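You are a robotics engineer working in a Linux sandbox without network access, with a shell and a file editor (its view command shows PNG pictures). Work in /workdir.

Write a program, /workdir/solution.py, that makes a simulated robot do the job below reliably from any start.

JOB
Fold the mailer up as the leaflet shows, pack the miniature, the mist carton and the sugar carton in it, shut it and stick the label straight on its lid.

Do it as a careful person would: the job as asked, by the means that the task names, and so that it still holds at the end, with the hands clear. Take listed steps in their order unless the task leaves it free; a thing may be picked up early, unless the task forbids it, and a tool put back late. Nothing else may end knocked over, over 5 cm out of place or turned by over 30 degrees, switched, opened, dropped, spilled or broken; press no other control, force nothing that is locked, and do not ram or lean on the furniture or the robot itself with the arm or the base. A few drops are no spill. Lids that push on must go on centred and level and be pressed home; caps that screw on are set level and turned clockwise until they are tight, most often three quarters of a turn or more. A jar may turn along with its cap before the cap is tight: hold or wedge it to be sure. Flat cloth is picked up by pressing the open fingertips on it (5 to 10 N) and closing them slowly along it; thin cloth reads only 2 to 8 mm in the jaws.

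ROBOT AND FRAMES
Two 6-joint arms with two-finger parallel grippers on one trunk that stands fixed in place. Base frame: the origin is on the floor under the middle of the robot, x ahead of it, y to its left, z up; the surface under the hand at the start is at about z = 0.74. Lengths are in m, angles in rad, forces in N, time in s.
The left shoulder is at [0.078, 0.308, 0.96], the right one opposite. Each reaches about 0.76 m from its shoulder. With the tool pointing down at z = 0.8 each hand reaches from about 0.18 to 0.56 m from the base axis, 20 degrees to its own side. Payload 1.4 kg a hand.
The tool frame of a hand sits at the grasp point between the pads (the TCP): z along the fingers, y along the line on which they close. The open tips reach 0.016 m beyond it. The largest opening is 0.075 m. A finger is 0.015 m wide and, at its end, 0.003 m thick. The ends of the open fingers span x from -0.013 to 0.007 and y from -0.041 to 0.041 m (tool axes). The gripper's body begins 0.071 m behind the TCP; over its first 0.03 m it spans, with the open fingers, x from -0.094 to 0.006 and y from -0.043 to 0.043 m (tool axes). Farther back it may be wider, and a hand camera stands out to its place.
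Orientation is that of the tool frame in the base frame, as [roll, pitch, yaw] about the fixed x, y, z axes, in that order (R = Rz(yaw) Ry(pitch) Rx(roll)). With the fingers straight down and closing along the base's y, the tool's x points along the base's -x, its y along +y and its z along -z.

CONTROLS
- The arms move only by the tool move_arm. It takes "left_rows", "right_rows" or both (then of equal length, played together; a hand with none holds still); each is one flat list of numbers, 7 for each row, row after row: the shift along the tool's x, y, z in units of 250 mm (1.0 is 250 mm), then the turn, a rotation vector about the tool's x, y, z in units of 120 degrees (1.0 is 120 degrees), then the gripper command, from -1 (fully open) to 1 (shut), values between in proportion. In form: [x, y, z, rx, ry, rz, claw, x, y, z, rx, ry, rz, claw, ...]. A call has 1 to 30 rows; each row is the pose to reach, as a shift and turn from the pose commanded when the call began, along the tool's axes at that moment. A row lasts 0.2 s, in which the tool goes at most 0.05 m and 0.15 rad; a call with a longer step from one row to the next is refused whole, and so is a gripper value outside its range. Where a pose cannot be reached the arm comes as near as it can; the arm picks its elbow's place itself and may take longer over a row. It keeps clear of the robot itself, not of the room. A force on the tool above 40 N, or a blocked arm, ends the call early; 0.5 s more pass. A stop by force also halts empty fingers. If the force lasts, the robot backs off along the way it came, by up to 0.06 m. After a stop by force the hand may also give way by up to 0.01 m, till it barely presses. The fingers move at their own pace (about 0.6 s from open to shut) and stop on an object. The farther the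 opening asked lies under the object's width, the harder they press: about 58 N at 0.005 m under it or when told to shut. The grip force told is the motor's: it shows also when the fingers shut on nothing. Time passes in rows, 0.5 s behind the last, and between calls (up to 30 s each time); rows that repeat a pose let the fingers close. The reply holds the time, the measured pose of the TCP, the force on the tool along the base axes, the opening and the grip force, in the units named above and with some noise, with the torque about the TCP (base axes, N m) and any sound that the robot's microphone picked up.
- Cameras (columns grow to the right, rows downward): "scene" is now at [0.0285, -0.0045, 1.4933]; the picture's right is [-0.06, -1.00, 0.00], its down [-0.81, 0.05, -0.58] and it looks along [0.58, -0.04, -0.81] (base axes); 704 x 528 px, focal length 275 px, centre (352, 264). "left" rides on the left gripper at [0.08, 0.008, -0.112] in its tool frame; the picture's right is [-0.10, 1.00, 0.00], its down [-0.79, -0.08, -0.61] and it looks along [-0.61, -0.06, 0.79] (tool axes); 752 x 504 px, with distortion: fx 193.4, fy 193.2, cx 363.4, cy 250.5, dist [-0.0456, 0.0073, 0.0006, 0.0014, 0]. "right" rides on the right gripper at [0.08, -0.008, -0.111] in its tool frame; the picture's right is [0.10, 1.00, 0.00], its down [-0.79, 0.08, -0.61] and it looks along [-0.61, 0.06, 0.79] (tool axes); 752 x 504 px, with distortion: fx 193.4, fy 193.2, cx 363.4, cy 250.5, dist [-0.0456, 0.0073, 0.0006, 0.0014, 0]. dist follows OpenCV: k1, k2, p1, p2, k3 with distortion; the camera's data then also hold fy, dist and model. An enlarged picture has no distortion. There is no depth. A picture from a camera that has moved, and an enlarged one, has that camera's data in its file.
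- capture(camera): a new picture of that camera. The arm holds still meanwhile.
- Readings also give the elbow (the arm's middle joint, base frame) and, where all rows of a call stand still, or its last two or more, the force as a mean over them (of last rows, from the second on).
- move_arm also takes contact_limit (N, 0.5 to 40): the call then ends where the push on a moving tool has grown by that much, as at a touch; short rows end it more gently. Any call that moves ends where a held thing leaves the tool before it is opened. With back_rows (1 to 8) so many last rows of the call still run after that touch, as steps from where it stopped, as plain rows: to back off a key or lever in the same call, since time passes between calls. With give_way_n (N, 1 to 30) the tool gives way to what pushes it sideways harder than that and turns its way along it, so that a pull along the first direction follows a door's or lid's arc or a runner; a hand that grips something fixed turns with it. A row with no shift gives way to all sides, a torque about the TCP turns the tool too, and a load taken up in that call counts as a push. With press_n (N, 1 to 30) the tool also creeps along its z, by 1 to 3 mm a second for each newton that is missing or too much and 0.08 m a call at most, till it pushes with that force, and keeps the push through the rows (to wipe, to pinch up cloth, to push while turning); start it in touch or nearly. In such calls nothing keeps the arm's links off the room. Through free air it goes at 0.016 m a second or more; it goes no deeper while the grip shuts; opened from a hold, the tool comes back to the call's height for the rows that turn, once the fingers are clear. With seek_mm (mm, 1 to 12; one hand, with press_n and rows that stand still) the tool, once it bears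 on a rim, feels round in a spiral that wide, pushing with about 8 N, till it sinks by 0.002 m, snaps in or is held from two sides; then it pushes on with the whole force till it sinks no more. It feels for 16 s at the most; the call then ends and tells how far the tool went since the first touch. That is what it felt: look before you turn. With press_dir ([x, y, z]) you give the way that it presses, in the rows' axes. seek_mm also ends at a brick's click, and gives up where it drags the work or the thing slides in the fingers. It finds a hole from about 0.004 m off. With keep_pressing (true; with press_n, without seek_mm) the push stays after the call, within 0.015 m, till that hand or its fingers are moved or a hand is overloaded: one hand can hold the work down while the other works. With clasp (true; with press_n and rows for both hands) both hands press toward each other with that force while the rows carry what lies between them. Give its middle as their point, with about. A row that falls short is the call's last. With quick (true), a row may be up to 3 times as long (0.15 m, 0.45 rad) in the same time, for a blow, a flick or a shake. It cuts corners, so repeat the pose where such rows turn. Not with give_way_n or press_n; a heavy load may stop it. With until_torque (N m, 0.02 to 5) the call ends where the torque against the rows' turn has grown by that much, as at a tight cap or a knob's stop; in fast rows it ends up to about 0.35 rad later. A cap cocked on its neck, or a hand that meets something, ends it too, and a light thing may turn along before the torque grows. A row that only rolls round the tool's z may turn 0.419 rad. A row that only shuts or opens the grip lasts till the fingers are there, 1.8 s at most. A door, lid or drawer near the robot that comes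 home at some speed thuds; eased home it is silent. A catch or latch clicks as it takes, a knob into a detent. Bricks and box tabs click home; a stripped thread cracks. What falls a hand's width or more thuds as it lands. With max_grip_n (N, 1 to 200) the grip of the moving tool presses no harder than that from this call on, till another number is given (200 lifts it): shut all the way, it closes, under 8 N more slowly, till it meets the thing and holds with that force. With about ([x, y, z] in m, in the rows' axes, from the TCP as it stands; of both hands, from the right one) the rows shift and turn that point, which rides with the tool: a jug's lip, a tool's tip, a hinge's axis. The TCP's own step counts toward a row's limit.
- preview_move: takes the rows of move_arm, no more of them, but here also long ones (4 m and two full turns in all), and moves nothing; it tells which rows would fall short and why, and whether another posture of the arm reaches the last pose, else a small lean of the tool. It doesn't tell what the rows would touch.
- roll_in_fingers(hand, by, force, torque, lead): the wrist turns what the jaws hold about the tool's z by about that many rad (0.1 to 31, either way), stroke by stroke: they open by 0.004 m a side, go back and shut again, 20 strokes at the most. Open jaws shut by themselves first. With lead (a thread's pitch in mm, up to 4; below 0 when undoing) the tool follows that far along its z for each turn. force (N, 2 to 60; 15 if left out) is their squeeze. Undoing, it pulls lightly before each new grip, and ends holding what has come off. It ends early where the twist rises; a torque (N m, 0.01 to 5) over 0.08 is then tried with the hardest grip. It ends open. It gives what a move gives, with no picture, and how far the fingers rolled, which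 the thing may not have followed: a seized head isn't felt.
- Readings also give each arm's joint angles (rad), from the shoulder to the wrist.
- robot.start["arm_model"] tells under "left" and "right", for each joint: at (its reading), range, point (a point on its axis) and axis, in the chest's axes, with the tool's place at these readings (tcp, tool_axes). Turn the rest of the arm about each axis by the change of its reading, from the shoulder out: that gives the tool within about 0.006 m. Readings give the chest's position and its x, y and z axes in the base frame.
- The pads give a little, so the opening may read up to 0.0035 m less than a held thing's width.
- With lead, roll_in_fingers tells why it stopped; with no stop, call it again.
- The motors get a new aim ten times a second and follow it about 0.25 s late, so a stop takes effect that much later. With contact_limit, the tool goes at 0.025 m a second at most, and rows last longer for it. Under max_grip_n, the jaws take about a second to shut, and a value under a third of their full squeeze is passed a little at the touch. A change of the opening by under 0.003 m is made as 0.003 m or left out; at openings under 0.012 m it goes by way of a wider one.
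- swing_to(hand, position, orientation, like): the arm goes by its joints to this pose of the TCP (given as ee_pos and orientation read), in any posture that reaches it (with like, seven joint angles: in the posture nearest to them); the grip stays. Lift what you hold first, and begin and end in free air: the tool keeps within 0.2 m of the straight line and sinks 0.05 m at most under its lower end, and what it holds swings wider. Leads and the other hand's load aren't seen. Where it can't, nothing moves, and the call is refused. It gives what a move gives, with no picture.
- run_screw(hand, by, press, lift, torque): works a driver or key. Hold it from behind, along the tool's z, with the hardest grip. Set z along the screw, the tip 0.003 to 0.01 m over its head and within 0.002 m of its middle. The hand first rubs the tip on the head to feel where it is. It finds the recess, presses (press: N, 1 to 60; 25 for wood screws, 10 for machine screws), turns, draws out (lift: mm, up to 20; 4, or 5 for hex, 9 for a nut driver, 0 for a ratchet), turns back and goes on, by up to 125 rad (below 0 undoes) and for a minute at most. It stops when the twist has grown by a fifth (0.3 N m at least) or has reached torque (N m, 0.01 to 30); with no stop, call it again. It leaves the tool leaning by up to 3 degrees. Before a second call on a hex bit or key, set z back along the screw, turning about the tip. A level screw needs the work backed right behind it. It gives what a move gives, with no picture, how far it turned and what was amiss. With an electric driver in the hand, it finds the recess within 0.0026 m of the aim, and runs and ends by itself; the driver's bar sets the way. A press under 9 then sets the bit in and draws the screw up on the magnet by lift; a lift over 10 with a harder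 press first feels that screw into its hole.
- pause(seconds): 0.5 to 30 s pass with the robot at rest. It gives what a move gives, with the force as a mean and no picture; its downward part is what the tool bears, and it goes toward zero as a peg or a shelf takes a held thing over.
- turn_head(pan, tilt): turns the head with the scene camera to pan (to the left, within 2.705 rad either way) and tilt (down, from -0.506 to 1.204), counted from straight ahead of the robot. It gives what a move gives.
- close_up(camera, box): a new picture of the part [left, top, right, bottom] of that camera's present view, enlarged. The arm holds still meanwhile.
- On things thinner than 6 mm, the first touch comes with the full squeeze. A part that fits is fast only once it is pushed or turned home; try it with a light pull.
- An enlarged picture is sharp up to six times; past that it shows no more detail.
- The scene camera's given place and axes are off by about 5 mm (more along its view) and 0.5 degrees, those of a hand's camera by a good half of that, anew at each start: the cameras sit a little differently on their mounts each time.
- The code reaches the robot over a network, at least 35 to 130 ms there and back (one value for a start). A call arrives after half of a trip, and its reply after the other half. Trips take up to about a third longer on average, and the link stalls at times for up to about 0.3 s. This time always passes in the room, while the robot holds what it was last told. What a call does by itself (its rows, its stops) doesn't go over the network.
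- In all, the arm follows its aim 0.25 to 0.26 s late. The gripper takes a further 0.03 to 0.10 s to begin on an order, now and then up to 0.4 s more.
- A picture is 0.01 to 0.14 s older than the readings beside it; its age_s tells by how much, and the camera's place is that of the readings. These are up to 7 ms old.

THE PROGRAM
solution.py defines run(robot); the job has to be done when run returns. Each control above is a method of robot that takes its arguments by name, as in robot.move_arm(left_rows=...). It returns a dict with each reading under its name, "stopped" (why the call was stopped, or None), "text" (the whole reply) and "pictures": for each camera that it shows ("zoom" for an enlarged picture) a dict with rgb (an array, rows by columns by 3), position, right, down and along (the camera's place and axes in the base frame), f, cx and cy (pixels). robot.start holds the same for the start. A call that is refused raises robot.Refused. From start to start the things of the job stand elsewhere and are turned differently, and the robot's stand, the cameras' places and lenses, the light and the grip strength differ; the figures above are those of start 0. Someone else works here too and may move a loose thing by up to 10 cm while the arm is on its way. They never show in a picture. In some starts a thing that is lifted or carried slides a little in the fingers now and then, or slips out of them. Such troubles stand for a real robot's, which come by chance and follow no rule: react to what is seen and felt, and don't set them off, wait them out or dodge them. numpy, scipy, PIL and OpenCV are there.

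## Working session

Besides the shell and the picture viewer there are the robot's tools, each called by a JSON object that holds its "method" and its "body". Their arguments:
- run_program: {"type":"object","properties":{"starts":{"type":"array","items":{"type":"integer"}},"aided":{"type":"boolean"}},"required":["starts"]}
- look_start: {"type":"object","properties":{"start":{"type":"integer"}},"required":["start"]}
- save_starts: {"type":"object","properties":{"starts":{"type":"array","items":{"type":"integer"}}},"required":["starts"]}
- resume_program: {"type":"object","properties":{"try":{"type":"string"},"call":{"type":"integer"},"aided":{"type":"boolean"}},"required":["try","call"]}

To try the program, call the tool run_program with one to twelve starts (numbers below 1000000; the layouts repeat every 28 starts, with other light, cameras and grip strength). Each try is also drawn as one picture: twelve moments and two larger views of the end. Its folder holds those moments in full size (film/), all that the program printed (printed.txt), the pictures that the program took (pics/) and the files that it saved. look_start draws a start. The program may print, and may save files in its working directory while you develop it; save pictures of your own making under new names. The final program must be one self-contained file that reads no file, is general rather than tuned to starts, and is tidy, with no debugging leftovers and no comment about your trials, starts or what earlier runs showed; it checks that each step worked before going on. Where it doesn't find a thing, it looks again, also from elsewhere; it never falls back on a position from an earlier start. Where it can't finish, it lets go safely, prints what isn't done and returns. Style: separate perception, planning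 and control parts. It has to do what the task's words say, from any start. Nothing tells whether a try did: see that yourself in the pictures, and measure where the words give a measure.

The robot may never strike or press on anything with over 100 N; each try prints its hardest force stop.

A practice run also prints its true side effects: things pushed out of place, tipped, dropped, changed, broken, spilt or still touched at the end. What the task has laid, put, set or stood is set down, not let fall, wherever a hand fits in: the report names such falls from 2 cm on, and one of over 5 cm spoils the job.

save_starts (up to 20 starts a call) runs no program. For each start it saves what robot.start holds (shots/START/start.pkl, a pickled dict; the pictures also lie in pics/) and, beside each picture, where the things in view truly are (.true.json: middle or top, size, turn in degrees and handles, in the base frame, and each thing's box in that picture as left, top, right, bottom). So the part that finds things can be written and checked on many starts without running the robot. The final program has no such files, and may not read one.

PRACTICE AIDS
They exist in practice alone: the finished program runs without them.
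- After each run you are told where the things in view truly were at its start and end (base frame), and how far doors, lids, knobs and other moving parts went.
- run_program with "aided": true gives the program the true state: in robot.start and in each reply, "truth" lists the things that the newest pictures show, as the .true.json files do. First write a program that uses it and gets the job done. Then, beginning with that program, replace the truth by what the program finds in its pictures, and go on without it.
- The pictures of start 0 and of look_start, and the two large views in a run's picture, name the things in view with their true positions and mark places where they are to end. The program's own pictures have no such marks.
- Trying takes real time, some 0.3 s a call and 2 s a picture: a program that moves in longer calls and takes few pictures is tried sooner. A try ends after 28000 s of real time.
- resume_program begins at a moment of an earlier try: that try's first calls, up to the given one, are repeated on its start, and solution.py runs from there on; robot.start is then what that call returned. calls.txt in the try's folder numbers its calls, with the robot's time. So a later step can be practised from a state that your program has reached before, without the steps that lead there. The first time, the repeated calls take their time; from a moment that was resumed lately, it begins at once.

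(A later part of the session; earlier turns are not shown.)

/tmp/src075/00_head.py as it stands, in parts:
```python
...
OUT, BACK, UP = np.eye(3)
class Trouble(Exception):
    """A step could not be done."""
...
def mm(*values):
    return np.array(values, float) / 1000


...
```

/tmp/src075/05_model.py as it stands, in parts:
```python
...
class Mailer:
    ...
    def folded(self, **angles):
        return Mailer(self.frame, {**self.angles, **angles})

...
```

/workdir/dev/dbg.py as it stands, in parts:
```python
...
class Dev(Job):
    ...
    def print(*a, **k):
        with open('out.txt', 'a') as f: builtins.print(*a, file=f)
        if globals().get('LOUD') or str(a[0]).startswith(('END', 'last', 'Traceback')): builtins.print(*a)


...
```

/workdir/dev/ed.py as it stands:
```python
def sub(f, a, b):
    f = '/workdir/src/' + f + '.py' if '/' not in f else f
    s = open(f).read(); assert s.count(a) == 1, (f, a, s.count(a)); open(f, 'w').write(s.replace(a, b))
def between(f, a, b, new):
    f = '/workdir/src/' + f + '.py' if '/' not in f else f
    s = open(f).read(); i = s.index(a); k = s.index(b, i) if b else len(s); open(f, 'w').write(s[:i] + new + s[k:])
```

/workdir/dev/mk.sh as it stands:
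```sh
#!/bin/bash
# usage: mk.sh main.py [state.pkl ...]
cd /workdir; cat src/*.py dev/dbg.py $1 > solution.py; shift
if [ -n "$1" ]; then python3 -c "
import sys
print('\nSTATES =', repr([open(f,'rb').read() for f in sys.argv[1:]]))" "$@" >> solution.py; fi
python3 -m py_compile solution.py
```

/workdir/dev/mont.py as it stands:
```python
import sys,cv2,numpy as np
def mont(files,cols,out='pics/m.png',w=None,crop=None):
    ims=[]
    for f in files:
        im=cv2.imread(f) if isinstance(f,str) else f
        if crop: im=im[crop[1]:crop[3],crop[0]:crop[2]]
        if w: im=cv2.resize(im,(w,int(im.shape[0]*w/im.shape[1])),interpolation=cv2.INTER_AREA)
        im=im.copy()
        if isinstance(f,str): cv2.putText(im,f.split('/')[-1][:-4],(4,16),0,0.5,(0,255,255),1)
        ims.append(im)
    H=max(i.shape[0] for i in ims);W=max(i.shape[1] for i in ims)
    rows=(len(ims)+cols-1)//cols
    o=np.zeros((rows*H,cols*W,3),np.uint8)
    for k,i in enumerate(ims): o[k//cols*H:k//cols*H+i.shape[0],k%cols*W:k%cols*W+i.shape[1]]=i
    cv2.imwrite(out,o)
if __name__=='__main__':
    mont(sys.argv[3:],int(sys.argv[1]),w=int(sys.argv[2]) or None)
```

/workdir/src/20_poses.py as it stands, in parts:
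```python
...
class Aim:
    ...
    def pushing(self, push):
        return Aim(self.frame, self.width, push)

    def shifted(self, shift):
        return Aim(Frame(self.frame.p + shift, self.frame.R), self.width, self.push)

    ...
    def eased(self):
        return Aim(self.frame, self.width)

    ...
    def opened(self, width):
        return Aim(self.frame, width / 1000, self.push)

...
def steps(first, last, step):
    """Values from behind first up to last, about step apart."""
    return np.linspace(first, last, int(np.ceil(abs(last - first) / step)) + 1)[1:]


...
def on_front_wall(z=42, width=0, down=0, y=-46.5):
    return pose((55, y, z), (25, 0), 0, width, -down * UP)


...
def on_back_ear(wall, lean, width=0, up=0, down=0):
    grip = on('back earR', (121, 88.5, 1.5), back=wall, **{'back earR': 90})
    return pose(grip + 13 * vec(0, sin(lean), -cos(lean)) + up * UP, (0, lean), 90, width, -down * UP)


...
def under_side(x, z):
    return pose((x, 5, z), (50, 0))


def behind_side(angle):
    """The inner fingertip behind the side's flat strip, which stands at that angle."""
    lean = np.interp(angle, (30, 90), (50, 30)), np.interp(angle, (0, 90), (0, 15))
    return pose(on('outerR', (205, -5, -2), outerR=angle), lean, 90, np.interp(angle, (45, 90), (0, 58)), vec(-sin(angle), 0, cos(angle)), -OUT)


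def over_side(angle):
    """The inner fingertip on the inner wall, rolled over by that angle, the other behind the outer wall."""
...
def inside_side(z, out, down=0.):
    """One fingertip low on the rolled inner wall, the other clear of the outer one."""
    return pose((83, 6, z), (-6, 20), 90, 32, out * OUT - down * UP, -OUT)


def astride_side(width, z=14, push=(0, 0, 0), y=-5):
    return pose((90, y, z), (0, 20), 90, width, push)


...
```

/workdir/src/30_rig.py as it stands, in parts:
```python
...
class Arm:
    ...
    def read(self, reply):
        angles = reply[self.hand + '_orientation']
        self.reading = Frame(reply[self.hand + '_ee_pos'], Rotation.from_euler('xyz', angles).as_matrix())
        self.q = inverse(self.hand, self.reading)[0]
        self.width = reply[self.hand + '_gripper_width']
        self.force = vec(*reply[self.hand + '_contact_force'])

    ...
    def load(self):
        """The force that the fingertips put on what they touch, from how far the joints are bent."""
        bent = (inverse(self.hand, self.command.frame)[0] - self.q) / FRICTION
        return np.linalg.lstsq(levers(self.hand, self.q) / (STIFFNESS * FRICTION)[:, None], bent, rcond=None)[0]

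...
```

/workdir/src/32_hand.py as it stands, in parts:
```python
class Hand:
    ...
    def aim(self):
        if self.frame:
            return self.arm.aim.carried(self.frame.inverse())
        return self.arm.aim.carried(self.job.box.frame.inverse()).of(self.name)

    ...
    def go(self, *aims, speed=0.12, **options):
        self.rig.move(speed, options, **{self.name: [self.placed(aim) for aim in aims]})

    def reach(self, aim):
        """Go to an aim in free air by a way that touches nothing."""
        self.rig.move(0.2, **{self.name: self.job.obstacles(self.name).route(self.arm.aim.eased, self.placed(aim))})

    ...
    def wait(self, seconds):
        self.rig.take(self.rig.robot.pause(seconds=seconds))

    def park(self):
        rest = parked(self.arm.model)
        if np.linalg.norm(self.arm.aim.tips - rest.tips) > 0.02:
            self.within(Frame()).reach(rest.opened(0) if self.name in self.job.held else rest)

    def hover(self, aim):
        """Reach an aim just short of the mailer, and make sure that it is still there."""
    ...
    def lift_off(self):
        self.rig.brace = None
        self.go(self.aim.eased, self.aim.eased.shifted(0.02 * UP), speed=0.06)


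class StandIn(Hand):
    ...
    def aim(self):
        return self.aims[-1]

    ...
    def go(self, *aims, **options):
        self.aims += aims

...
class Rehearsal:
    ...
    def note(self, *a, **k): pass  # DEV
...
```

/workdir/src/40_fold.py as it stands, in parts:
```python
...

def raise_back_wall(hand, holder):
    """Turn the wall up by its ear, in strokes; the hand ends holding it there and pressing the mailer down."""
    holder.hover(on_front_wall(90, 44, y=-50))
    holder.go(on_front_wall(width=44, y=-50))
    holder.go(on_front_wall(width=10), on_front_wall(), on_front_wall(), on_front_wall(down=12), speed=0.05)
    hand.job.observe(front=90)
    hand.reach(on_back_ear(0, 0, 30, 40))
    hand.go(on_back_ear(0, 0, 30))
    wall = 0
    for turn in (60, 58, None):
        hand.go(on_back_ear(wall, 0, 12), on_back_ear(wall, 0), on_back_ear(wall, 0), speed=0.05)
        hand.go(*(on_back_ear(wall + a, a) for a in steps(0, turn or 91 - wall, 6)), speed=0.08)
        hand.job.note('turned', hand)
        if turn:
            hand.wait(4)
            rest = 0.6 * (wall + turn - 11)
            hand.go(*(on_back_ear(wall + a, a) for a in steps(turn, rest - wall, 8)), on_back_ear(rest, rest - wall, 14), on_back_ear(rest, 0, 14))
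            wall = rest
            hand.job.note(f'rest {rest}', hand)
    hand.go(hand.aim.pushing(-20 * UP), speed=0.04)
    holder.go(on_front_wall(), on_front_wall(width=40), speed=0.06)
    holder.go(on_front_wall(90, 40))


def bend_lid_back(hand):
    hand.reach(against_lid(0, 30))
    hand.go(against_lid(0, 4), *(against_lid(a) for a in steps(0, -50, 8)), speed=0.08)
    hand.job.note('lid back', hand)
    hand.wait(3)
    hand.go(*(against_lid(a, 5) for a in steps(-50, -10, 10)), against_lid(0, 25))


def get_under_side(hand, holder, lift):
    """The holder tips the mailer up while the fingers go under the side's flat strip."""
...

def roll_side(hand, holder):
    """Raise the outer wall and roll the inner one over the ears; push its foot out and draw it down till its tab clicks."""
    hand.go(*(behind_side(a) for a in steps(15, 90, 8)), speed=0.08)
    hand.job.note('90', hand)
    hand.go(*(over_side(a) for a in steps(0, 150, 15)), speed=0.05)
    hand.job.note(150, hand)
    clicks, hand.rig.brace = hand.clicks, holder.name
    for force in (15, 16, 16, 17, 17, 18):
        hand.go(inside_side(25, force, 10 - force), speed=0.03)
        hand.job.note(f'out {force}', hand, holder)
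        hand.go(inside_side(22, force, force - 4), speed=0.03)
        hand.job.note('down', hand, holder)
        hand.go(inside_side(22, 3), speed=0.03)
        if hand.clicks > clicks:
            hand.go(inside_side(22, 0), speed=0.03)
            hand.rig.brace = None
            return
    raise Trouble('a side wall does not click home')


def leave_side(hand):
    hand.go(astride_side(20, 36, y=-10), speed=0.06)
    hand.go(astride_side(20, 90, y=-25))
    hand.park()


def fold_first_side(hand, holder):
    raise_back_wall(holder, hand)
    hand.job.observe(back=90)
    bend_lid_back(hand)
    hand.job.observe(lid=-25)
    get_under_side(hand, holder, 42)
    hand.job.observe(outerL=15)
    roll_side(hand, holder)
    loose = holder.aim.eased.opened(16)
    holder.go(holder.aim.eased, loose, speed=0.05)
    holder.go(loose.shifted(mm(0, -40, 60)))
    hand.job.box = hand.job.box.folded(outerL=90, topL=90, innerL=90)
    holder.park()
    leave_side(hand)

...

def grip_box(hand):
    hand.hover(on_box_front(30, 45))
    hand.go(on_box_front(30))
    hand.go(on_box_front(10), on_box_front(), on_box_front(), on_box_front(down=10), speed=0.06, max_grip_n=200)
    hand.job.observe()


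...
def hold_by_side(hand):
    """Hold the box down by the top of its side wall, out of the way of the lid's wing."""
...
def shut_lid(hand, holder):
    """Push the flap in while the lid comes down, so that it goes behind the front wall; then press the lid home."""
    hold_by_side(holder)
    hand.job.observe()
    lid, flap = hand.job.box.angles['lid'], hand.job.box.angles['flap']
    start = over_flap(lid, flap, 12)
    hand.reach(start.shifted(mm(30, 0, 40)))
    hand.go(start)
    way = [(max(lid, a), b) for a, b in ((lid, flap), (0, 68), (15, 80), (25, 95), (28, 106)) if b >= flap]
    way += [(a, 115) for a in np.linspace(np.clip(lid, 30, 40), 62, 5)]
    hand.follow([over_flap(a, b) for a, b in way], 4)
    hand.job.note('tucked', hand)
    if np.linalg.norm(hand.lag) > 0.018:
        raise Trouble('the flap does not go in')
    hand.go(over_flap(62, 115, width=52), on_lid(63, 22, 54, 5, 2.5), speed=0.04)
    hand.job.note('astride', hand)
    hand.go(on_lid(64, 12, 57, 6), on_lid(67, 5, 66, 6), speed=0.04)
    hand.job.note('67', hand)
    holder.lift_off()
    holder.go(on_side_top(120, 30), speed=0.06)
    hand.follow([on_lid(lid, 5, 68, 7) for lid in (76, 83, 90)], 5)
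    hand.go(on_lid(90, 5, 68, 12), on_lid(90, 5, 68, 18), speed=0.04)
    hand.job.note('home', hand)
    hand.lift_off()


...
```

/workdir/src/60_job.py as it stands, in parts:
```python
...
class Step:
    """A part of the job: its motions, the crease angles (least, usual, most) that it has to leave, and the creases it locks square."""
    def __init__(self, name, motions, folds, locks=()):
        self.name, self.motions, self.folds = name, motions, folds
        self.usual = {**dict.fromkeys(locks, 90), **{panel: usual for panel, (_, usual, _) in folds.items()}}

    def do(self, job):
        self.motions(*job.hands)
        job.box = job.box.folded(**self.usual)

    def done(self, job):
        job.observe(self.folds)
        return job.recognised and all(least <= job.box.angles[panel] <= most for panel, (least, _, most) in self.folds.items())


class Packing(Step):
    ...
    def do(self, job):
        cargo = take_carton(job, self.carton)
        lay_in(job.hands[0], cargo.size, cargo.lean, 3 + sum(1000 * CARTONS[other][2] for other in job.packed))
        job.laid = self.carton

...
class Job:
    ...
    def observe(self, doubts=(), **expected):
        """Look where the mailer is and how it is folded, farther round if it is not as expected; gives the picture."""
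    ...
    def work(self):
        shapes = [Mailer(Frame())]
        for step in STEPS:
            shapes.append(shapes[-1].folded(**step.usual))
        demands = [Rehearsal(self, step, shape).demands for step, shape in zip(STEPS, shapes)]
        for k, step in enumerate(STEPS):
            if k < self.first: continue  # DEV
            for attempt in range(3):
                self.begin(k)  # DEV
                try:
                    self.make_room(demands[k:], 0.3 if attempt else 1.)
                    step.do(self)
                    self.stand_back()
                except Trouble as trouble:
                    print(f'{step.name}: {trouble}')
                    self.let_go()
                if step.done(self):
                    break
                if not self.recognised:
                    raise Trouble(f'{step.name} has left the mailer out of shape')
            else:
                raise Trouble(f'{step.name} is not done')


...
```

```bash
cd /workdir; cat dev/o.sh; bash dev/o.sh 080 59 5 5 170; bash dev/o.sh 080 15 5 5 170 | head -50
```

```text
#!/bin/bash
# usage: o.sh run start firststep [laststep] [width]
e=$(( ${4:-98} + 1 )); echo "--- $2"; sed -n "/^== $3 /,\$p" /workdir/runs/$1_start$2/out.txt | sed "/^== $e /,\$d" | grep -v 'places\|felt' | cut -c1-${5:-170}
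--- 59
== 5 the back and left walls state485 t=530
 502 turned R(e -1,2,2 L 0,-4,4 w2) F=93 B=58 beR=90 |0,-0,0 t3
 506 rest 29.4 R(e 0,-1,-1 L 0,-0,0 w14) F=90 B=27 
 511 turned R(e -0,1,1 L 1,-4,3 w2) B=83 |0,-0,0 t2
 515 rest 45.84 R(e 0,-2,-1 L -0,-0,1 w14) B=42 
 520 turned R(e -0,0,1 L 0,-3,5 w2) B=85 |0,-0,0 t2
 532 lid back L(e -2,-5,2 L -2,3,-4 w0) Lid=-44 Fl=-3 
 536 obs Lid=-23 
 541 raised R(e 1,-0,-2 L 0,-4,6 w2) B=45 beR=84 |-2,-33,-2 t9
 548 obs B=41 beR=91  B~58 Lid~-40 oL~15 moved 1,-21,2
 551 90 L(e -5,1,3 L -1,-0,-2 w58) 
 554 150 L(e 18,-4,-7 L 0,-0,0 w39) 
 557 out 15 L(e 110,-15,14 L 1,1,-1 w32) R(e 5,8,8 L 7,1,-22 w2) feL=64 
 560 down L(e 129,-29,-8 L 3,-1,-7 w32) R(e 5,8,8 L 7,1,-22 w2) 
 565 out 16 L(e 115,-14,16 L 1,1,-0 w32) R(e 6,8,8 L 7,0,-22 w2) feL=82 |0,3,-1
 568 down L(e 141,-34,-8 L 4,-1,-6 w32) R(e 6,8,8 L 7,0,-21 w2) |0,3,-1
 573 out 16 L(e 115,-15,15 L 0,0,1 w32) R(e 6,9,8 L 7,-1,-20 w2) |1,4,-1
 576 down L(e 141,-32,-8 L 3,-1,-6 w32) R(e 7,9,8 L 7,-1,-20 w2) |1,4,-2
 581 out 17 L(e 119,-13,19 L 1,1,0 w32) R(e 8,9,7 L 7,-1,-20 w2) B=39 |2,4,-2
 584 down L(e 149,-36,-8 L 4,-1,-6 w32) R(e 8,9,7 L 7,-1,-20 w2) |2,4,-2
 589 out 17 L(e 119,-12,20 L 1,0,1 w32) R(e 9,10,7 L 7,-2,-19 w2) |2,4,-2
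 592 down L(e 152,-38,-9 L 3,-1,-5 w32) R(e 9,10,7 L 7,-2,-19 w2) |2,5,-2
 597 out 18 L(e 127,-13,24 L 0,0,0 w32) R(e 10,10,8 L 8,-3,-18 w2) |1,8,-4
 600 down L(e 161,-41,-8 L 3,-1,-5 w32) R(e 11,10,8 L 8,-3,-18 w2) |1,8,-4
the back and left walls: a side wall does not click home
 613 obs F=82 |1,-2,-3 t21 oL~15 moved 4,8,1 MIS 0.07
 614 park |1,-2,-3 t21
 617 park feL=74 |-40,8,-12 t23
 621 obs |-1,-5,-1 t23 Lid~-56 oL~-4 moved -38,12,-11 MIS 0.10
== 5 the back and left walls state621 t=682
 624 obs |2,-5,1 t19 F~127 Lid~-56 feL~90 MIS 0.06
 627 obs |3,-5,1 t19 feL~90
#637 slid 6/6 to [ 0.403 -0.12 ] -80
 638 park |-4,-3,-1 t23
 641 park |-4,-4,-1 t23
 644 obs |0,-6,-0 t23 MIS 0.09
 647 SEARCH
 649 SEARCH
 651 obs |0,-9,3 t23 F~125 feL~90 moved 12,3,0 MIS 0.14
 654 SEARCH
 656 SEARCH
 658 obs |-1,-5,1 t23 F~129 feL~90 MIS 0.15
 663 obs F=92 |3,-6,3 t4 B~50 feL~90 moved -19,-2,-2
 672 turned R(e 0,2,4 L 1,-3,3 w2) B=76 beR=94 oR=3 |2,-5,3 t3
 676 rest 29.4 R(e -0,-2,-1 L -0,-0,0 w14) B=37 |2,-5,3 t3
 681 turned R(e -1,-0,-0 L 1,-5,6 w2) B=93 |1,-6,3 t2
 685 rest 45.84 R(e -0,-2,-1 L 0,-0,1 w14) B=47 |1,-6,3 t2
 690 turned R(e -1,0,1 L 1,-4,6 w2) B=91 |1,-6,3 t2
 697 obs F=89 beR=89 
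 702 lid back L(e -1,-3,-0 L -2,3,-4 w0) Lid=-53 
 706 obs Lid=-29 
 711 raised R(e -2,-2,0 L 1,-2,3 w2) B=65 |1,3,4 t28
 718 obs B=93 oL=11 tL=6 iL=6  moved 4,-2,3
 721 90 L(e -2,1,3 L -2,-0,-3 w58) oL=83 beR=95 oR=0 |3,-7,3
 724 150 L(e 4,-3,1 L 2,0,-2 w39) feL=92 beL=99 oL=91 tL=55 iL=102 |3,-7,3
 727 out 15 L(e 8,6,3 L 13,-1,2 w34) R(e 2,-10,-10 L 8,-2,-18 w2) beL=90 tL=59 iL=121 beR=91 
 730 down L(e 12,4,-2 L 14,-0,-13 w34) R(e 2,-10,-10 L 8,-1,-18 w2) 
 735 out 16 L(e 10,9,2 L 14,-2,5 w34) R(e 2,-10,-9 L 8,-2,-18 w2) 
 738 down L(e 13,6,-3 L 15,-1,-13 w34) R(e 2,-9,-9 L 8,-1,-18 w2) 
 743 out 16 L(e 11,9,0 L 14,-2,7 w34) R(e 2,-10,-10 L 8,-2,-17 w2) tL=61 |-3,1,-1
 746 down L(e 14,6,-5 L 15,-1,-12 w34) R(e 1,-10,-9 L 8,-1,-18 w2) iL=118 beR=88 |-3,0,-1
 751 out 17 L(e 16,11,3 L 14,-2,6 w34) R(e -2,-10,-9 L 9,-1,-18 w2) |-9,3,-2 t3
 754 down L(e 20,7,-8 L 16,-2,-12 w34) R(e -3,-10,-10 L 9,-1,-19 w2) |-9,3,-2
 759 out 17 L(e 18,10,2 L 14,-2,6 w34) R(e -3,-10,-10 L 10,-2,-17 w2) |-10,3,-2 t3
 762 down L(e 22,6,-8 L 15,-2,-12 w34) R(e -5,-10,-10 L 10,-0,-19 w2) beR=86 |-11,3,-2
 767 out 18 L(e 20,9,1 L 15,-2,7 w34) R(e -4,-10,-11 L 10,-2,-17 w2) |-12,4,-3 t3
 770 down L(e 24,5,-10 L 16,-2,-12 w34) R(e -6,-10,-10 L 10,-1,-19 w2) |-12,3,-3
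the back and left walls: a side wall does not click home
 783 SEARCH
 785 SEARCH
 787 obs F=81 feL=86 oL=74 tL=38 iL=78 |26,-20,24 feL~74 oL~15 tL~0 iL~0 beR~72 moved -23,37,-29 MIS 0.33
 788 park |26,-20,24
 791 park B=45 feL=82 |22,-16,22 t19
 794 SEARCH
 796 SEARCH
 798 obs |17,-23,5 t26 Lid~-10 oL~79 moved -1,3,17 MIS 0.17
END: the back and left walls has left the mailer out of shape
last state 798 t 879.7
--- 15
== 5 the back and left walls state417 t=462
#421 take miniature lean 0 [-1. -4.  0.]
#447 aside miniature [0.455 0.37  0.74 ] 180
 455 obs F=91 
 464 turned R(e -1,0,1 L 0,-1,1 w2) B=58 beR=90 |-0,-0,0 t2
 468 rest 29.4 R(e 0,-1,-0 L -0,-0,-0 w14) B=27 
 473 turned R(e -1,-0,1 L 0,-2,2 w2) B=84 
 477 rest 45.84 R(e -1,-1,-1 L 0,-0,0 w14) B=42 
 482 turned R(e -1,1,2 L 0,-2,4 w2) B=86 
 489 obs F=87 
 494 lid back L(e -2,-5,0 L -1,3,-3 w0) Lid=-46 Fl=-3 
 498 obs Lid=-24 
 503 raised R(e 0,-2,-1 L 0,-2,3 w2) B=61 |-0,0,2 t26
 510 obs B=88 oL=11 tL=7 iL=6 
 513 90 L(e -4,1,3 L -1,-0,-2 w58) oL=86 beR=95 |2,-5,3
 516 150 L(e 5,-4,0 L 2,0,-1 w39) beL=94 oL=90 tL=98 iL=57 |2,-5,3
 519 out 15 L(e 3,10,10 L 14,-1,0 w34) R(e 6,-10,-10 L 8,-1,-18 w2) beL=89 iL=66 beR=88 |-5,4,-3
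 522 down L(e 4,6,7 L 14,1,-16 w34) R(e 5,-10,-10 L 8,-1,-18 w2) |-5,4,-3
 527 out 16 L(e 15,10,8 L 14,-1,3 w34) R(e 5,-10,-10 L 8,-1,-18 w2) tL=70 iL=110 |-6,4,-3
 530 down L(e 18,-0,-11 L 15,-1,-10 w34) R(e 5,-10,-10 L 8,-1,-18 w2) tL=80 iL=100 |-6,4,-3
 535 out 16 L(e 22,3,-2 L 13,-1,6 w34) R(e -0,-11,-10 L 9,-2,-17 w2) oR=3 |-14,5,-4 t3
 538 down L(e 26,-2,-11 L 14,-1,-10 w34) R(e -2,-10,-10 L 9,0,-20 w2) |-15,4,-3
 543 out 17 L(e 26,4,-2 L 13,-1,7 w34) R(e -3,-10,-10 L 10,-1,-17 w2) |-17,5,-4 t3
 546 down L(e 30,-2,-13 L 15,-2,-10 w34) R(e -4,-11,-10 L 10,1,-20 w2) beR=84 |-18,5,-4
 551 out 17 L(e 29,3,-1 L 13,-1,6 w34) R(e -5,-11,-10 L 10,-1,-18 w2) |-20,7,-5 t4
 554 down L(e 34,-6,-16 L 15,-1,-9 w34) R(e -7,-11,-10 L 10,2,-22 w2) feR=88 |-22,5,-4
 559 out 18 L(e 32,2,-2 L 13,-1,8 w34) R(e -6,-11,-10 L 11,-1,-18 w2) |-22,8,-6 t4
 562 down L(e 36,-5,-15 L 16,-1,-11 w34) R(e -8,-11,-10 L 11,1,-20 w2) beR=81 |-23,7,-6
the back and left walls: a side wall does not click home
 575 obs feL~100 oL~15 tL~0 iL~0 beR~97 moved -20,10,-8 MIS 0.09
 582 obs Lid~-24 oL~96
```

```bash
cd /workdir
python3 - <<'E'
exec(open('dev/ed.py').read())
between('40_fold', 'def raise_back_wall', 'def bend_lid_back', '''def hold_front_wall(hand):
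    hand.hover(on_front_wall(90, 44, y=-50))
    hand.go(on_front_wall(width=44, y=-50))
    hand.go(on_front_wall(width=10), on_front_wall(), on_front_wall(), on_front_wall(down=12), speed=0.05)


def raise_back_wall(hand):
    """Turn the wall up by its ear, in strokes between which it springs back; the hand ends holding it and pressing the mailer down."""
    hand.job.observe(front=90)
    wall = min((0, 28, 49), key=lambda rest: abs(rest - hand.job.box.angles['back']))
    hand.reach(on_back_ear(wall, 0, 30, 40))
    hand.go(on_back_ear(wall, 0, 30))
    while True:
        turn = 91 - wall if wall > 40 else min(60, 87.4 - wall)
        hand.go(on_back_ear(wall, 0, 12), on_back_ear(wall, 0), on_back_ear(wall, 0), speed=0.05)
        hand.go(*(on_back_ear(wall + a, a) for a in steps(0, turn, 6)), speed=0.08)
        hand.job.note('turned', hand)
        if wall > 40:
            break
        hand.wait(4)
        rest = 0.6 * (wall + turn - 11)
        hand.go(*(on_back_ear(wall + a, a) for a in steps(turn, rest - wall, 8)), on_back_ear(rest, rest - wall, 14), on_back_ear(rest, 0, 14))
        wall = rest
    hand.go(hand.aim.pushing(-20 * UP), speed=0.04)


def release_ear(hand):
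    loose = hand.aim.eased.opened(16)
    hand.go(hand.aim.eased, loose, speed=0.05)
    hand.go(loose.shifted(mm(0, -40, 60)))


''')
between('40_fold', 'def roll_side', 'def grip_box', '''def roll_side(hand, holder):
    """Raise the outer wall and roll the inner one over the ears; push its foot out and draw it down. Gives whether its tab clicked."""
    hand.go(*(behind_side(a) for a in steps(15, 90, 8)), speed=0.08)
    hand.job.note('90', hand)
    hand.go(*(over_side(a) for a in steps(0, 150, 15)), speed=0.05)
    clicks, hand.rig.brace = hand.clicks, holder.name
    hand.go(inside_side(25, 6, -2), speed=0.03)
    hand.job.note('inside', hand)
    if np.linalg.norm(hand.lag) > 0.028:
        raise Trouble('the side has got away from the fingers')
    hand.job.box = hand.job.box.folded(**{panel + hand.side: 90 for panel in ('outer', 'top', 'inner')})
    for force in (15, 16, 16, 17, 17, 18):
        hand.go(inside_side(25, force, 10 - force), speed=0.03)
        hand.job.note(f'out {force}', hand, holder)
        hand.go(inside_side(22, force, force - 4), speed=0.03)
        hand.job.note('down', hand, holder)
        hand.go(inside_side(22, 3), speed=0.03)
        if hand.clicks > clicks:
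            break
    hand.go(inside_side(22, 0), speed=0.03)
    hand.rig.brace = None
    return hand.clicks > clicks


def leave_side(hand):
    hand.go(astride_side(20, 36, y=-10), speed=0.06)
    hand.go(astride_side(20, 90, y=-25))
    hand.park()


def seat_side(hand):
    """Press a side wall home whose tab has not been heard."""
    hold_by_side(hand)
    hand.lift_off()


def fold_first_side(hand, holder):
    """The back wall stands only while the holder has its ear; it is raised anew if that slips in the jaws."""
    job = hand.job
    for again in (False, True, True):
        hold_front_wall(hand)
        if again:
            release_ear(holder)
        raise_back_wall(holder)
        hand.go(on_front_wall(), on_front_wall(width=40), speed=0.06)
        hand.go(on_front_wall(90, 40))
        job.observe(back=90)
        if not again:
            bend_lid_back(hand)
        job.observe(lid=-25)
        get_under_side(hand, holder, 42)
        job.observe(outerL=15)
        if job.box.angles['back'] > 72:
            break
        hand.go(under_side(255, 30), under_side(255, 50), speed=0.06)
        job.observe(back=48, lid=-25, outerL=0)
    else:
        raise Trouble('the ear slips in the jaws')
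    clicked = roll_side(hand, holder)
    release_ear(holder)
    holder.park()
    leave_side(hand)
    if not clicked:
        seat_side(hand)


def fold_second_side(hand, holder):
    holder.hover(astride_side(24, 90, y=-25))
    holder.go(astride_side(24, 36, y=-15))
    holder.go(astride_side(0, 36, y=-15), astride_side(0, 36, y=-15), astride_side(0, 36, -10 * UP, y=-15), speed=0.05, max_grip_n=200)
    get_under_side(hand, holder, 35)
    hand.job.observe(outerR=15)
    clicked = roll_side(hand, holder)
    leave_side(hand)
    holder.go(holder.aim.eased, speed=0.06)
    leave_side(holder)
    if not clicked:
        seat_side(hand)


''')
sub('40_fold', "lid, flap = hand.job.box.angles['lid'], hand.job.box.angles['flap']", "lid, flap = hand.job.box.angles['lid'], max(hand.job.box.angles['flap'], 45)")
between('60_job', "        self.name, self.motions, self.folds = name", "    def do(self, job):\n        self.motions(*job.hands)\n        job.box", '''        self.name, self.motions, self.folds, self.locks = name, motions, folds, dict.fromkeys(locks, 90)
        self.usual = {**self.locks, **{panel: usual for panel, (_, usual, _) in folds.items()}}

''')
sub('60_job', '''        return job.recognised and all(least <= job.box.angles[panel] <= most for panel, (least, _, most) in self.folds.items())
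''', '''        done = job.recognised and all(least <= job.box.angles[panel] <= most for panel, (least, _, most) in self.folds.items())
        if done:
            job.box = job.box.folded(**self.locks)
        return done
''')
sub('60_job', "f'{step.name} has left the mailer out of shape'", "f'the mailer is out of shape at the step \"{step.name}\"'")
sub('60_job', "f'{step.name} is not done'", "f'the step \"{step.name}\" does not succeed'")
E
cat dev/off.py; python3 - <<'E'
import pickle,glob,numpy as np
for run in ('076','080'):
    for d in sorted(glob.glob(f'/workdir/runs/{run}_start*')):
        out=[]
        for f in sorted(glob.glob(d+'/log*.pkl')):
            for e in pickle.load(open(f,'rb')):
                if e['step']==5 and e['tag']=='observe' and abs(e['prior']['angles']['outerL']-15)<1e-6 and e['prior']['angles']['back']>70:
                    a=e['seen']['angles']; p=np.array(e['seen']['frame']['p'])-np.array(e['prior']['frame']['p'])
                    out.append(f"B {e['prior']['angles']['back']:.0f}->{a['back']:.0f} true {e['true']['angles']['back']:.0f} lid {a['lid']:.0f} mv {np.linalg.norm(p)*1000:.0f}")
        print(d[-12:], out)
E
```

```text
import sys,os,glob,json,time
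for f in sorted(glob.glob('/workdir/src/*.py'))+['/workdir/dev/dbg.py']: exec(compile(open(f).read(),f,'exec'))
sys.path.insert(0,'/workdir/dev')
from mont import mont
def lastrun(): return sorted(glob.glob('/workdir/runs/*'))[-1]
def bgr(v): return cv2.cvtColor(v.rgb,cv2.COLOR_RGB2BGR)
def loadview(png):
    j=json.load(open(png[:-4]+'.json')); j['rgb']=cv2.cvtColor(cv2.imread(png),cv2.COLOR_BGR2RGB); return View(j)
def truth(i):
    T={}
    for c in ['scene','right','left']:
        for t in json.load(open(f'/workdir/shots/{i}/pics/000_{c}.true.json'))['things']: T[t['name']]=t
    return T
def dots(im,uv,col=(0,0,255),r=1):
    for u in np.atleast_2d(uv):
        if np.abs(u).max()<3000: cv2.circle(im,tuple(np.round(u*8).astype(int)),r*8,col,-1,cv2.LINE_AA,3)
def survey(s):
    D=pickle.load(open(f'/workdir/runs/062_start{s}/survey.pkl','rb')); D['v']={k:View(p) for k,p in D['pics'].items()}
    E=Frame(*D['eye'])
    for k,v in D['v'].items():
        if v.dist is None: v.frame=E@v.frame
    D['B']=Frame(*D['blank']); return D
SV=(0,4,6,11,13,15,16)
def unpack_view(d): return View({**d,'rgb':cv2.imdecode(np.frombuffer(d['png'],np.uint8),1)})
def log(run): return pickle.load(open(glob.glob(f'/workdir/runs/{run}*/log.pkl')[0],'rb'))
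class Still:
    Refused=Exception
    def __init__(s,start): s.start=start
def job(run,n):
    st=pickle.load(open(glob.glob(f'/workdir/runs/{run}/state{n}.pkl')[0],'rb')); j=Dev(Still(st['reply']))
    j.rig.__dict__.update(thaw(st['rig'])); j.__dict__.update(thaw(st['job'])); j.hands=[Hand(j,h) for h in HANDS]; j.L,j.R=j.hands; return j
def log(run): return [e for f in sorted(glob.glob(f'/workdir/runs/{run}/log*.pkl')) for e in pickle.load(open(f,'rb'))]
/076_start10 ['B 90->89 true 88 lid -24 mv 4']
/076_start17 ['B 90->86 true 87 lid -20 mv 4']
s/076_start2 ['B 92->94 true 89 lid -34 mv 4']
/076_start31 ['B 88->88 true 87 lid -24 mv 4']
/076_start33 ['B 89->89 true 89 lid -22 mv 3']
/076_start34 ['B 89->87 true 88 lid -20 mv 4']
/076_start37 ['B 94->88 true 89 lid -22 mv 3']
/076_start39 []
/076_start40 ['B 90->88 true 88 lid -24 mv 4']
/076_start43 ['B 89->92 true 88 lid -28 mv 3']
s/076_start7 ['B 91->94 true 89 lid -32 mv 4']
s/076_start8 []
/080_start10 ['B 90->90 true 88 lid -26 mv 4']
080_start131 ['B 89->89 true 87 lid -24 mv 2']
/080_start15 ['B 91->90 true 88 lid -26 mv 4', 'B 90->89 true 88 lid -24 mv 22', 'B 89->89 true 88 lid -24 mv 1']
/080_start39 ['B 90->88 true 87 lid -24 mv 3']
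/080_start58 ['B 92->92 true 88 lid -26 mv 1']
/080_start59 ['B 89->58 true 41 lid -40 mv 21', 'B 95->95 true 93 lid -31 mv 4', 'B 95->99 true 93 lid -31 mv 44', 'B 99->99 true 45 lid -10 mv 3']
/080_start62 ['B 92->90 true 87 lid -26 mv 5']
/080_start72 ['B 90->90 true 88 lid -26 mv 2']
/080_start74 ['B 90->89 true 88 lid -24 mv 4']
s/080_start8 ['B 88->88 true 88 lid -26 mv 3']
/080_start85 ['B 90->90 true 88 lid -26 mv 5']
s/080_start9 ['B 90->90 true 88 lid -26 mv 4']
```

```bash
cd /workdir; python3 - <<'E'
exec(open('dev/ed.py').read())
sub('40_fold', "if job.box.angles['back'] > 72:", "if job.box.angles['back'] > 78:")
E
cat dev/h5.py; cat dev/dry.py | head -70; bash dev/mk.sh dev/h5.py runs/080_start59/state485.pkl runs/080_start15/state417.pkl; sed -n '483,487p' runs/080_start59/calls.txt
```

```text
def run(robot):
    j = Dev(robot); j.last = 6
    j.main()
exec(open('/workdir/dev/off.py').read())
class Fake:
    Refused=Exception
    def __init__(s):
        s.F={h:parked(ArmModel(h)).frame for h in HANDS}; s.w={h:OPEN for h in HANDS}; s.t=0; s.block=0; s.clamped=False; s.start=s.rep(); s.click=False
    def rep(s,text=''):
        r={'t':s.t,'stopped':None,'text':text}
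        for h in HANDS:
            r[h+'_ee_pos']=s.F[h].p; r[h+'_orientation']=Rotation.from_matrix(s.F[h].R).as_euler('xyz'); r[h+'_gripper_width']=s.w[h]; r[h+'_contact_force']=[0,0,0]
        return r
    def preview_move(s,**k): return {'text':''}
    def pause(s,seconds): s.t+=seconds; return s.rep()
    def move_arm(s,**k):
        for h in HANDS:
            if h+'_rows' in k:
                r=np.reshape(k[h+'_rows'],(-1,7)); n=len(r); r=r[-1]; s.F[h]=s.F[h]@Frame(r[:3]*.25,rotv(r[3:6]*np.radians(120))); w=(1-r[6])*OPEN/2
                if h=='left' and s.block:
                    if w<s.block: w=s.block; s.clamped=True
                    elif s.clamped: s.block=0; s.clamped=False
                s.w[h]=w
        s.t+=0.2*n+0.65
        return s.rep('heard: click' if any(abs(w-0.032)<1e-4 for w in s.w.values()) and np.random.rand()<0.7 else '')
class Dry(Dev):
    verbose=False
    def keep(s): pass
    def trace(s,*a): pass
    def note(s,t,*h):
        if t and not h and not t.startswith(("take","felt")) and (not t.startswith('places') or s.step==0): print('  ',s.step,t)
    def observe(s,d=(),**e): s.box=s.box.folded(**e); s.recognised=True
    def locate_label(s): pass
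    def label_offset(s,e): return Frame()
    def locate(s,n): return s.cartons[n]
    def locate_from_hand(s,n): s.rig.robot.r.block=s.cartons[n].size[1]; return s.cartons[n]
    def begin(s,k): s.step=k; s.t0=time.process_time()
    def end(s,k):
        if time.process_time()-s.t0>8: print('  slow',k,round(time.process_time()-s.t0))
def drag_carton(job,name,real=drag_carton):
    c=job.cartons[name]; s=choose_drag(job.obstacles('left',without=name),c)[1]; real(job,name); job.cartons[name]=Block(Frame(s)@c.frame,c.size); print('drag',name,s)
Hand.lag=np.zeros(3)
lies_in=lid_is_down=lambda *a:True
label_offset=lambda *a:Frame()
Rig.settle=lambda *a,**k:None
def dry(run):
    n=min(int(f.split('state')[-1][:-4]) for f in glob.glob(f'/workdir/runs/{run}/state*.pkl')); s=job(run,n); j=Dry(Fake())
    for k in ('tint','label','table','box','cartons','tilt','skew'): setattr(j,k,getattr(s,k))
    for h in HANDS: j.rig.arms[h].model.x=s.models[h].x; j.rig.arms[h].restart(j.rig.arms[h].command)
    print('START',run,j.tilt,j.skew); t=time.process_time()
    try: j.work()
    except Trouble as e: print('END',e)
    print('sim',round(j.rig.reply['t']),'calls',j.rig.robot.n,'cpu',round(time.process_time()-t))
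if __name__=='__main__':
    for i in sys.argv[1:]: dry(i)
483 525.5 s preview_move
484 529.9 s move_arm
485 530.0 s close_up
486 530.8 s preview_move
487 536.0 s move_arm
```

{"method": "resume_program", "body": {"try": "080_start59", "call": 485, "aided": true}}

```text
start 59: the program ran to its end; ended at 846 s after 290 calls; force stops 0; side effects: none; picture: runs/081_start59/film.png
truly, at the start (base frame, m): mailer middle [0.383, -0.1, 0.741], turned -86.0 degrees; miniature middle [0.369, 0.195, 0.75], turned 48.0 degrees; mailer inside top [0.387, -0.1, 0.743], turned -86.0 degrees; mist carton middle [0.461, 0.336, 0.748], turned 161.0 degrees; sugar carton middle [0.491, 0.13, 0.748], turned -75.0 degrees; label middle [0.389, -0.462, 0.815], turned -103.0 degrees; mailer right front ear middle [0.313, -0.216, 0.741], turned to -0.0 degrees (shut 90.0, open 0.0); mailer right outer wall middle [0.393, -0.227, 0.741], turned to -0.0 degrees (shut 90.0, open 0.0); mailer right wall top middle [0.395, -0.263, 0.741], turned to -0.0 degrees (shut 90.0, open 0.0); mailer front wall middle [0.303, -0.106, 0.741], turned to 0.0 degrees (shut 90.0, open 0.0); mailer right inner wall middle [0.398, -0.299, 0.741], turned to -0.0 degrees (shut 90.0, open 0.0); mailer right back ear middle [0.47, -0.204, 0.741], turned to 0.0 degrees (shut 90.0, open 0.0); mailer back wall middle [0.463, -0.094, 0.741], turned to -0.0 degrees (shut 90.0, open 0.0); mailer left inner wall middle [0.368, 0.099, 0.741], turned to -0.0 degrees (shut 90.0, open 0.0); mailer left wall top middle [0.37, 0.063, 0.741], turned to -0.0 degrees (shut 90.0, open 0.0); mailer left front ear middle [0.296, 0.004, 0.741], turned to -0.0 degrees (shut 90.0, open 0.0)
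truly, at the end (base frame, m): mailer middle [0.401, -0.002, 0.741], turned -90.0 degrees; miniature middle [0.287, 0.271, 0.75], turned 61.0 degrees; mailer inside top [0.405, -0.002, 0.743], turned -90.0 degrees; mist carton middle [0.461, 0.336, 0.748], turned 161.0 degrees; sugar carton middle [0.514, 0.181, 0.748], turned -120.0 degrees; label middle [0.389, -0.462, 0.815], turned -103.0 degrees; label feeder middle [0.438, -0.474, 0.777], turned -103.0 degrees
truly, parts that move: mailer right front ear turns from 90 (shut) to 0 (open) degrees: -0 at the start, -36.3 to 157.6 on the way, 89.4 at the end; mailer right outer wall turns from 90 (shut) to 0 (open) degrees: -0 at the start, -0.2 to 90.3 on the way, 89.6 at the end; mailer right wall top turns from 90 (shut) to 0 (open) degrees: -0 at the start, -0.1 to 99.2 on the way, 82.8 at the end; mailer front wall turns from 90 (shut) to 0 (open) degrees: 0 at the start, 0 to 149 on the way, 89.2 at the end; mailer right inner wall turns from 90 (shut) to 0 (open) degrees: -0 at the start, -0.1 to 110.2 on the way, 96.5 at the end; mailer right back ear turns from 90 (shut) to 0 (open) degrees: 0 at the start, 0 to 162.5 on the way, 89.4 at the end; mailer back wall turns from 90 (shut) to 0 (open) degrees: -0 at the start, -0.1 to 89.1 on the way, 89.1 at the end; mailer left inner wall turns from 90 (shut) to 0 (open) degrees: -0 at the start, -0 to 110.3 on the way, 98.1 at the end
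END: enough
last state 775 t 846.2
```

```bash
cd /workdir; bash dev/o.sh 081 59 5 6 150
```

```text
--- 59
== 5 the back and left walls state486 t=530
 494 obs F=91 
 503 turned R(e -1,2,1 L 1,-6,6 w2) B=58 beR=90 |1,-1,0 t3
 511 turned R(e 0,0,0 L 0,-4,4 w2) B=84 
 519 turned R(e 0,1,1 L 0,-2,3 w2) 
 526 obs B=87 
 531 lid back L(e -1,-5,-0 L -2,4,-4 w0) Lid=-46 Fl=-3 
 535 obs Lid=-24 
 540 raised R(e 1,-1,-2 L 0,-5,6 w2) B=46 beR=84 |-2,-34,-3 t8
 547 obs beR=90  B~57 Lid~-36 oL~15 moved 0,-17,2
 571 turned R(e -1,2,-0 L 0,-4,7 w2) B=84 |-0,-0,1 t3
 584 raised R(e 2,-1,-1 L 0,-3,5 w2) F=88 B=57 |2,4,3 t29
 591 obs B=86 oL=11 tL=6 iL=6 
 594 90 L(e -4,3,4 L -1,-0,-2 w58) oL=84 beR=95 |3,-7,4
 599 inside L(e -9,7,3 L 7,-0,1 w32) beL=89 oL=89 tL=97 iL=64 beR=91 
 602 out 15 L(e 3,12,6 L 14,-1,1 w33) R(e 5,-13,-11 L 7,-1,-18 w2) tL=77 iL=93 |-2,2,-2
 605 down L(e 6,9,4 L 14,-0,-15 w33) R(e 5,-13,-11 L 7,-1,-18 w2) iL=96 |-2,2,-2
 610 out 16 L(e 11,11,5 L 14,-2,5 w33) R(e 5,-13,-11 L 8,-1,-18 w2) tL=70 iL=110 |-2,2,-2
#612 heard: click
 613 down L(e 13,7,-3 L 15,-1,-12 w33) R(e 4,-13,-11 L 8,-1,-18 w2) tL=81 iL=99 |-3,2,-2
 622 park |-3,2,-1
 629 park |-4,1,-1
 632 obs Lid~-28 oL~90
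== 6 the right wall state632 t=705
#642 drawn 11/11 to [ 0.403 -0.   ] -90
 647 park F=90 |4,-6,0
 662 raised L(e 1,-1,-0 L 1,-1,4 w9) |-2,-1,1 t3
 669 obs tL~90 iL~90 oR~15 moved 2,17,0
 672 90 R(e -3,0,1 L -1,1,-3 w58) 
 677 inside R(e 34,-6,0 L 1,0,0 w32) feR=49 beR=55 
the right wall: the side has got away from the fingers
 688 obs feR=75 beR=77 |5,2,4 feR~96 beR~94 oR~15 moved -8,-6,-0
 689 park |5,2,4
 692 park |5,2,4
 695 obs oR~-1 moved 5,2,4
== 6 the right wall state695 t=772
 698 obs feR~96
 703 obs feR~96
#705 drawn 5/5 to [ 0.403 -0.   ] -90
 725 raised L(e 1,-3,-2 L 0,-0,4 w8) |-1,-3,-0
 732 obs oR=11 tR=6 iR=5 
 735 90 R(e -1,1,2 L -2,0,-3 w58) feR=89 oR=84 
 740 inside R(e -8,-4,0 L 8,1,2 w32) beR=89 oR=89 tR=97 iR=65 
 743 out 15 R(e 2,-4,3 L 15,2,2 w33) L(e -1,-4,-4 L 8,0,-11 w9) iR=68 |8,0,0
 746 down R(e 4,-8,0 L 15,2,-15 w33) L(e -2,-4,-4 L 8,0,-11 w9) tR=94 |8,-1,0
 751 out 16 R(e 17,-3,5 L 13,1,3 w33) L(e -3,-4,-4 L 8,0,-11 w9) tR=70 iR=110 |11,0,0 t2
#753 heard: click
 754 down R(e 19,-8,-9 L 15,-0,-11 w33) L(e -5,-4,-4 L 8,0,-11 w9) tR=82 iR=98 |11,-1,-1
 763 park |10,0,0
 772 park B=89 |6,-1,0
 775 obs oR~90 moved 6,1,-0
END: enough
last state 775 t 846.2
```

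{"method": "resume_program", "body": {"try": "080_start15", "call": 417, "aided": true}}

```text
start 15: the program ran to its end; ended at 691 s after 221 calls; force stops 0; side effects: none; picture: runs/082_start15/film.png
truly, at the start (base frame, m): mailer middle [0.467, -0.038, 0.741], turned -80.0 degrees; miniature middle [0.458, 0.294, 0.75], turned -175.0 degrees; mailer inside top [0.471, -0.037, 0.743], turned -80.0 degrees; mist carton middle [0.582, 0.298, 0.748], turned 65.0 degrees; sugar carton middle [0.638, 0.41, 0.748], turned -8.0 degrees; label middle [0.384, -0.379, 0.815], turned -93.0 degrees; label feeder middle [0.434, -0.382, 0.777], turned -93.0 degrees; mailer right inner wall middle [0.502, -0.235, 0.741], turned to -0.0 degrees (shut 90.0, open 0.0); mailer right wall top middle [0.495, -0.199, 0.741], turned to -0.0 degrees (shut 90.0, open 0.0); mailer right front ear middle [0.409, -0.16, 0.741], turned to -0.0 degrees (shut 90.0, open 0.0); mailer right outer wall middle [0.489, -0.163, 0.741], turned to -0.0 degrees (shut 90.0, open 0.0)
truly, at the end (base frame, m): mailer middle [0.417, 0.085, 0.741], turned -91.0 degrees; miniature middle [0.464, 0.364, 0.75], turned -180.0 degrees; mailer inside top [0.421, 0.085, 0.743], turned -91.0 degrees; mist carton middle [0.582, 0.298, 0.748], turned 65.0 degrees; sugar carton middle [0.638, 0.41, 0.748], turned -8.0 degrees; label middle [0.384, -0.379, 0.815], turned -93.0 degrees; label feeder middle [0.434, -0.382, 0.777], turned -93.0 degrees; mailer left wall top middle [0.419, 0.175, 0.809], turned to 81.9 degrees (shut 90.0, open 0.0); mailer left lid wing middle [0.485, 0.19, 0.848], turned to -1.4 degrees (shut 90.0, open 0.0); mailer left front ear middle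 [0.393, 0.175, 0.773], turned to 89.4 degrees (shut 90.0, open 0.0); mailer left outer wall middle [0.419, 0.178, 0.775], turned to 89.6 degrees (shut 90.0, open 0.0); mailer left inner wall middle [0.419, 0.171, 0.777], turned to 97.4 degrees (shut 90.0, open 0.0)
truly, parts that move: mailer right inner wall turns from 90 (shut) to 0 (open) degrees: -0 at the start, -0 to 110.3 on the way, 98 at the end; mailer right wall top turns from 90 (shut) to 0 (open) degrees: -0 at the start, -0.1 to 99.2 on the way, 81.3 at the end; mailer right front ear turns from 90 (shut) to 0 (open) degrees: -0 at the start, -25.7 to 153 on the way, 89.4 at the end; mailer right outer wall turns from 90 (shut) to 0 (open) degrees: -0 at the start, -0 to 90.3 on the way, 89.6 at the end; mailer left front ear turns from 90 (shut) to 0 (open) degrees: -0 at the start, -25.9 to 153.5 on the way, 89.4 at the end; mailer left outer wall turns from 90 (shut) to 0 (open) degrees: -0 at the start, -5.8 to 90.3 on the way, 89.6 at the end; mailer left wall top turns from 90 (shut) to 0 (open) degrees: -0 at the start, -0.1 to 98.4 on the way, 81.9 at the end; mailer front wall turns from 90 (shut) to 0 (open) degrees: 0 at the start, 0 to 145.7 on the way, 90.4 at the end
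END: enough
last state 638 t 690.6
```

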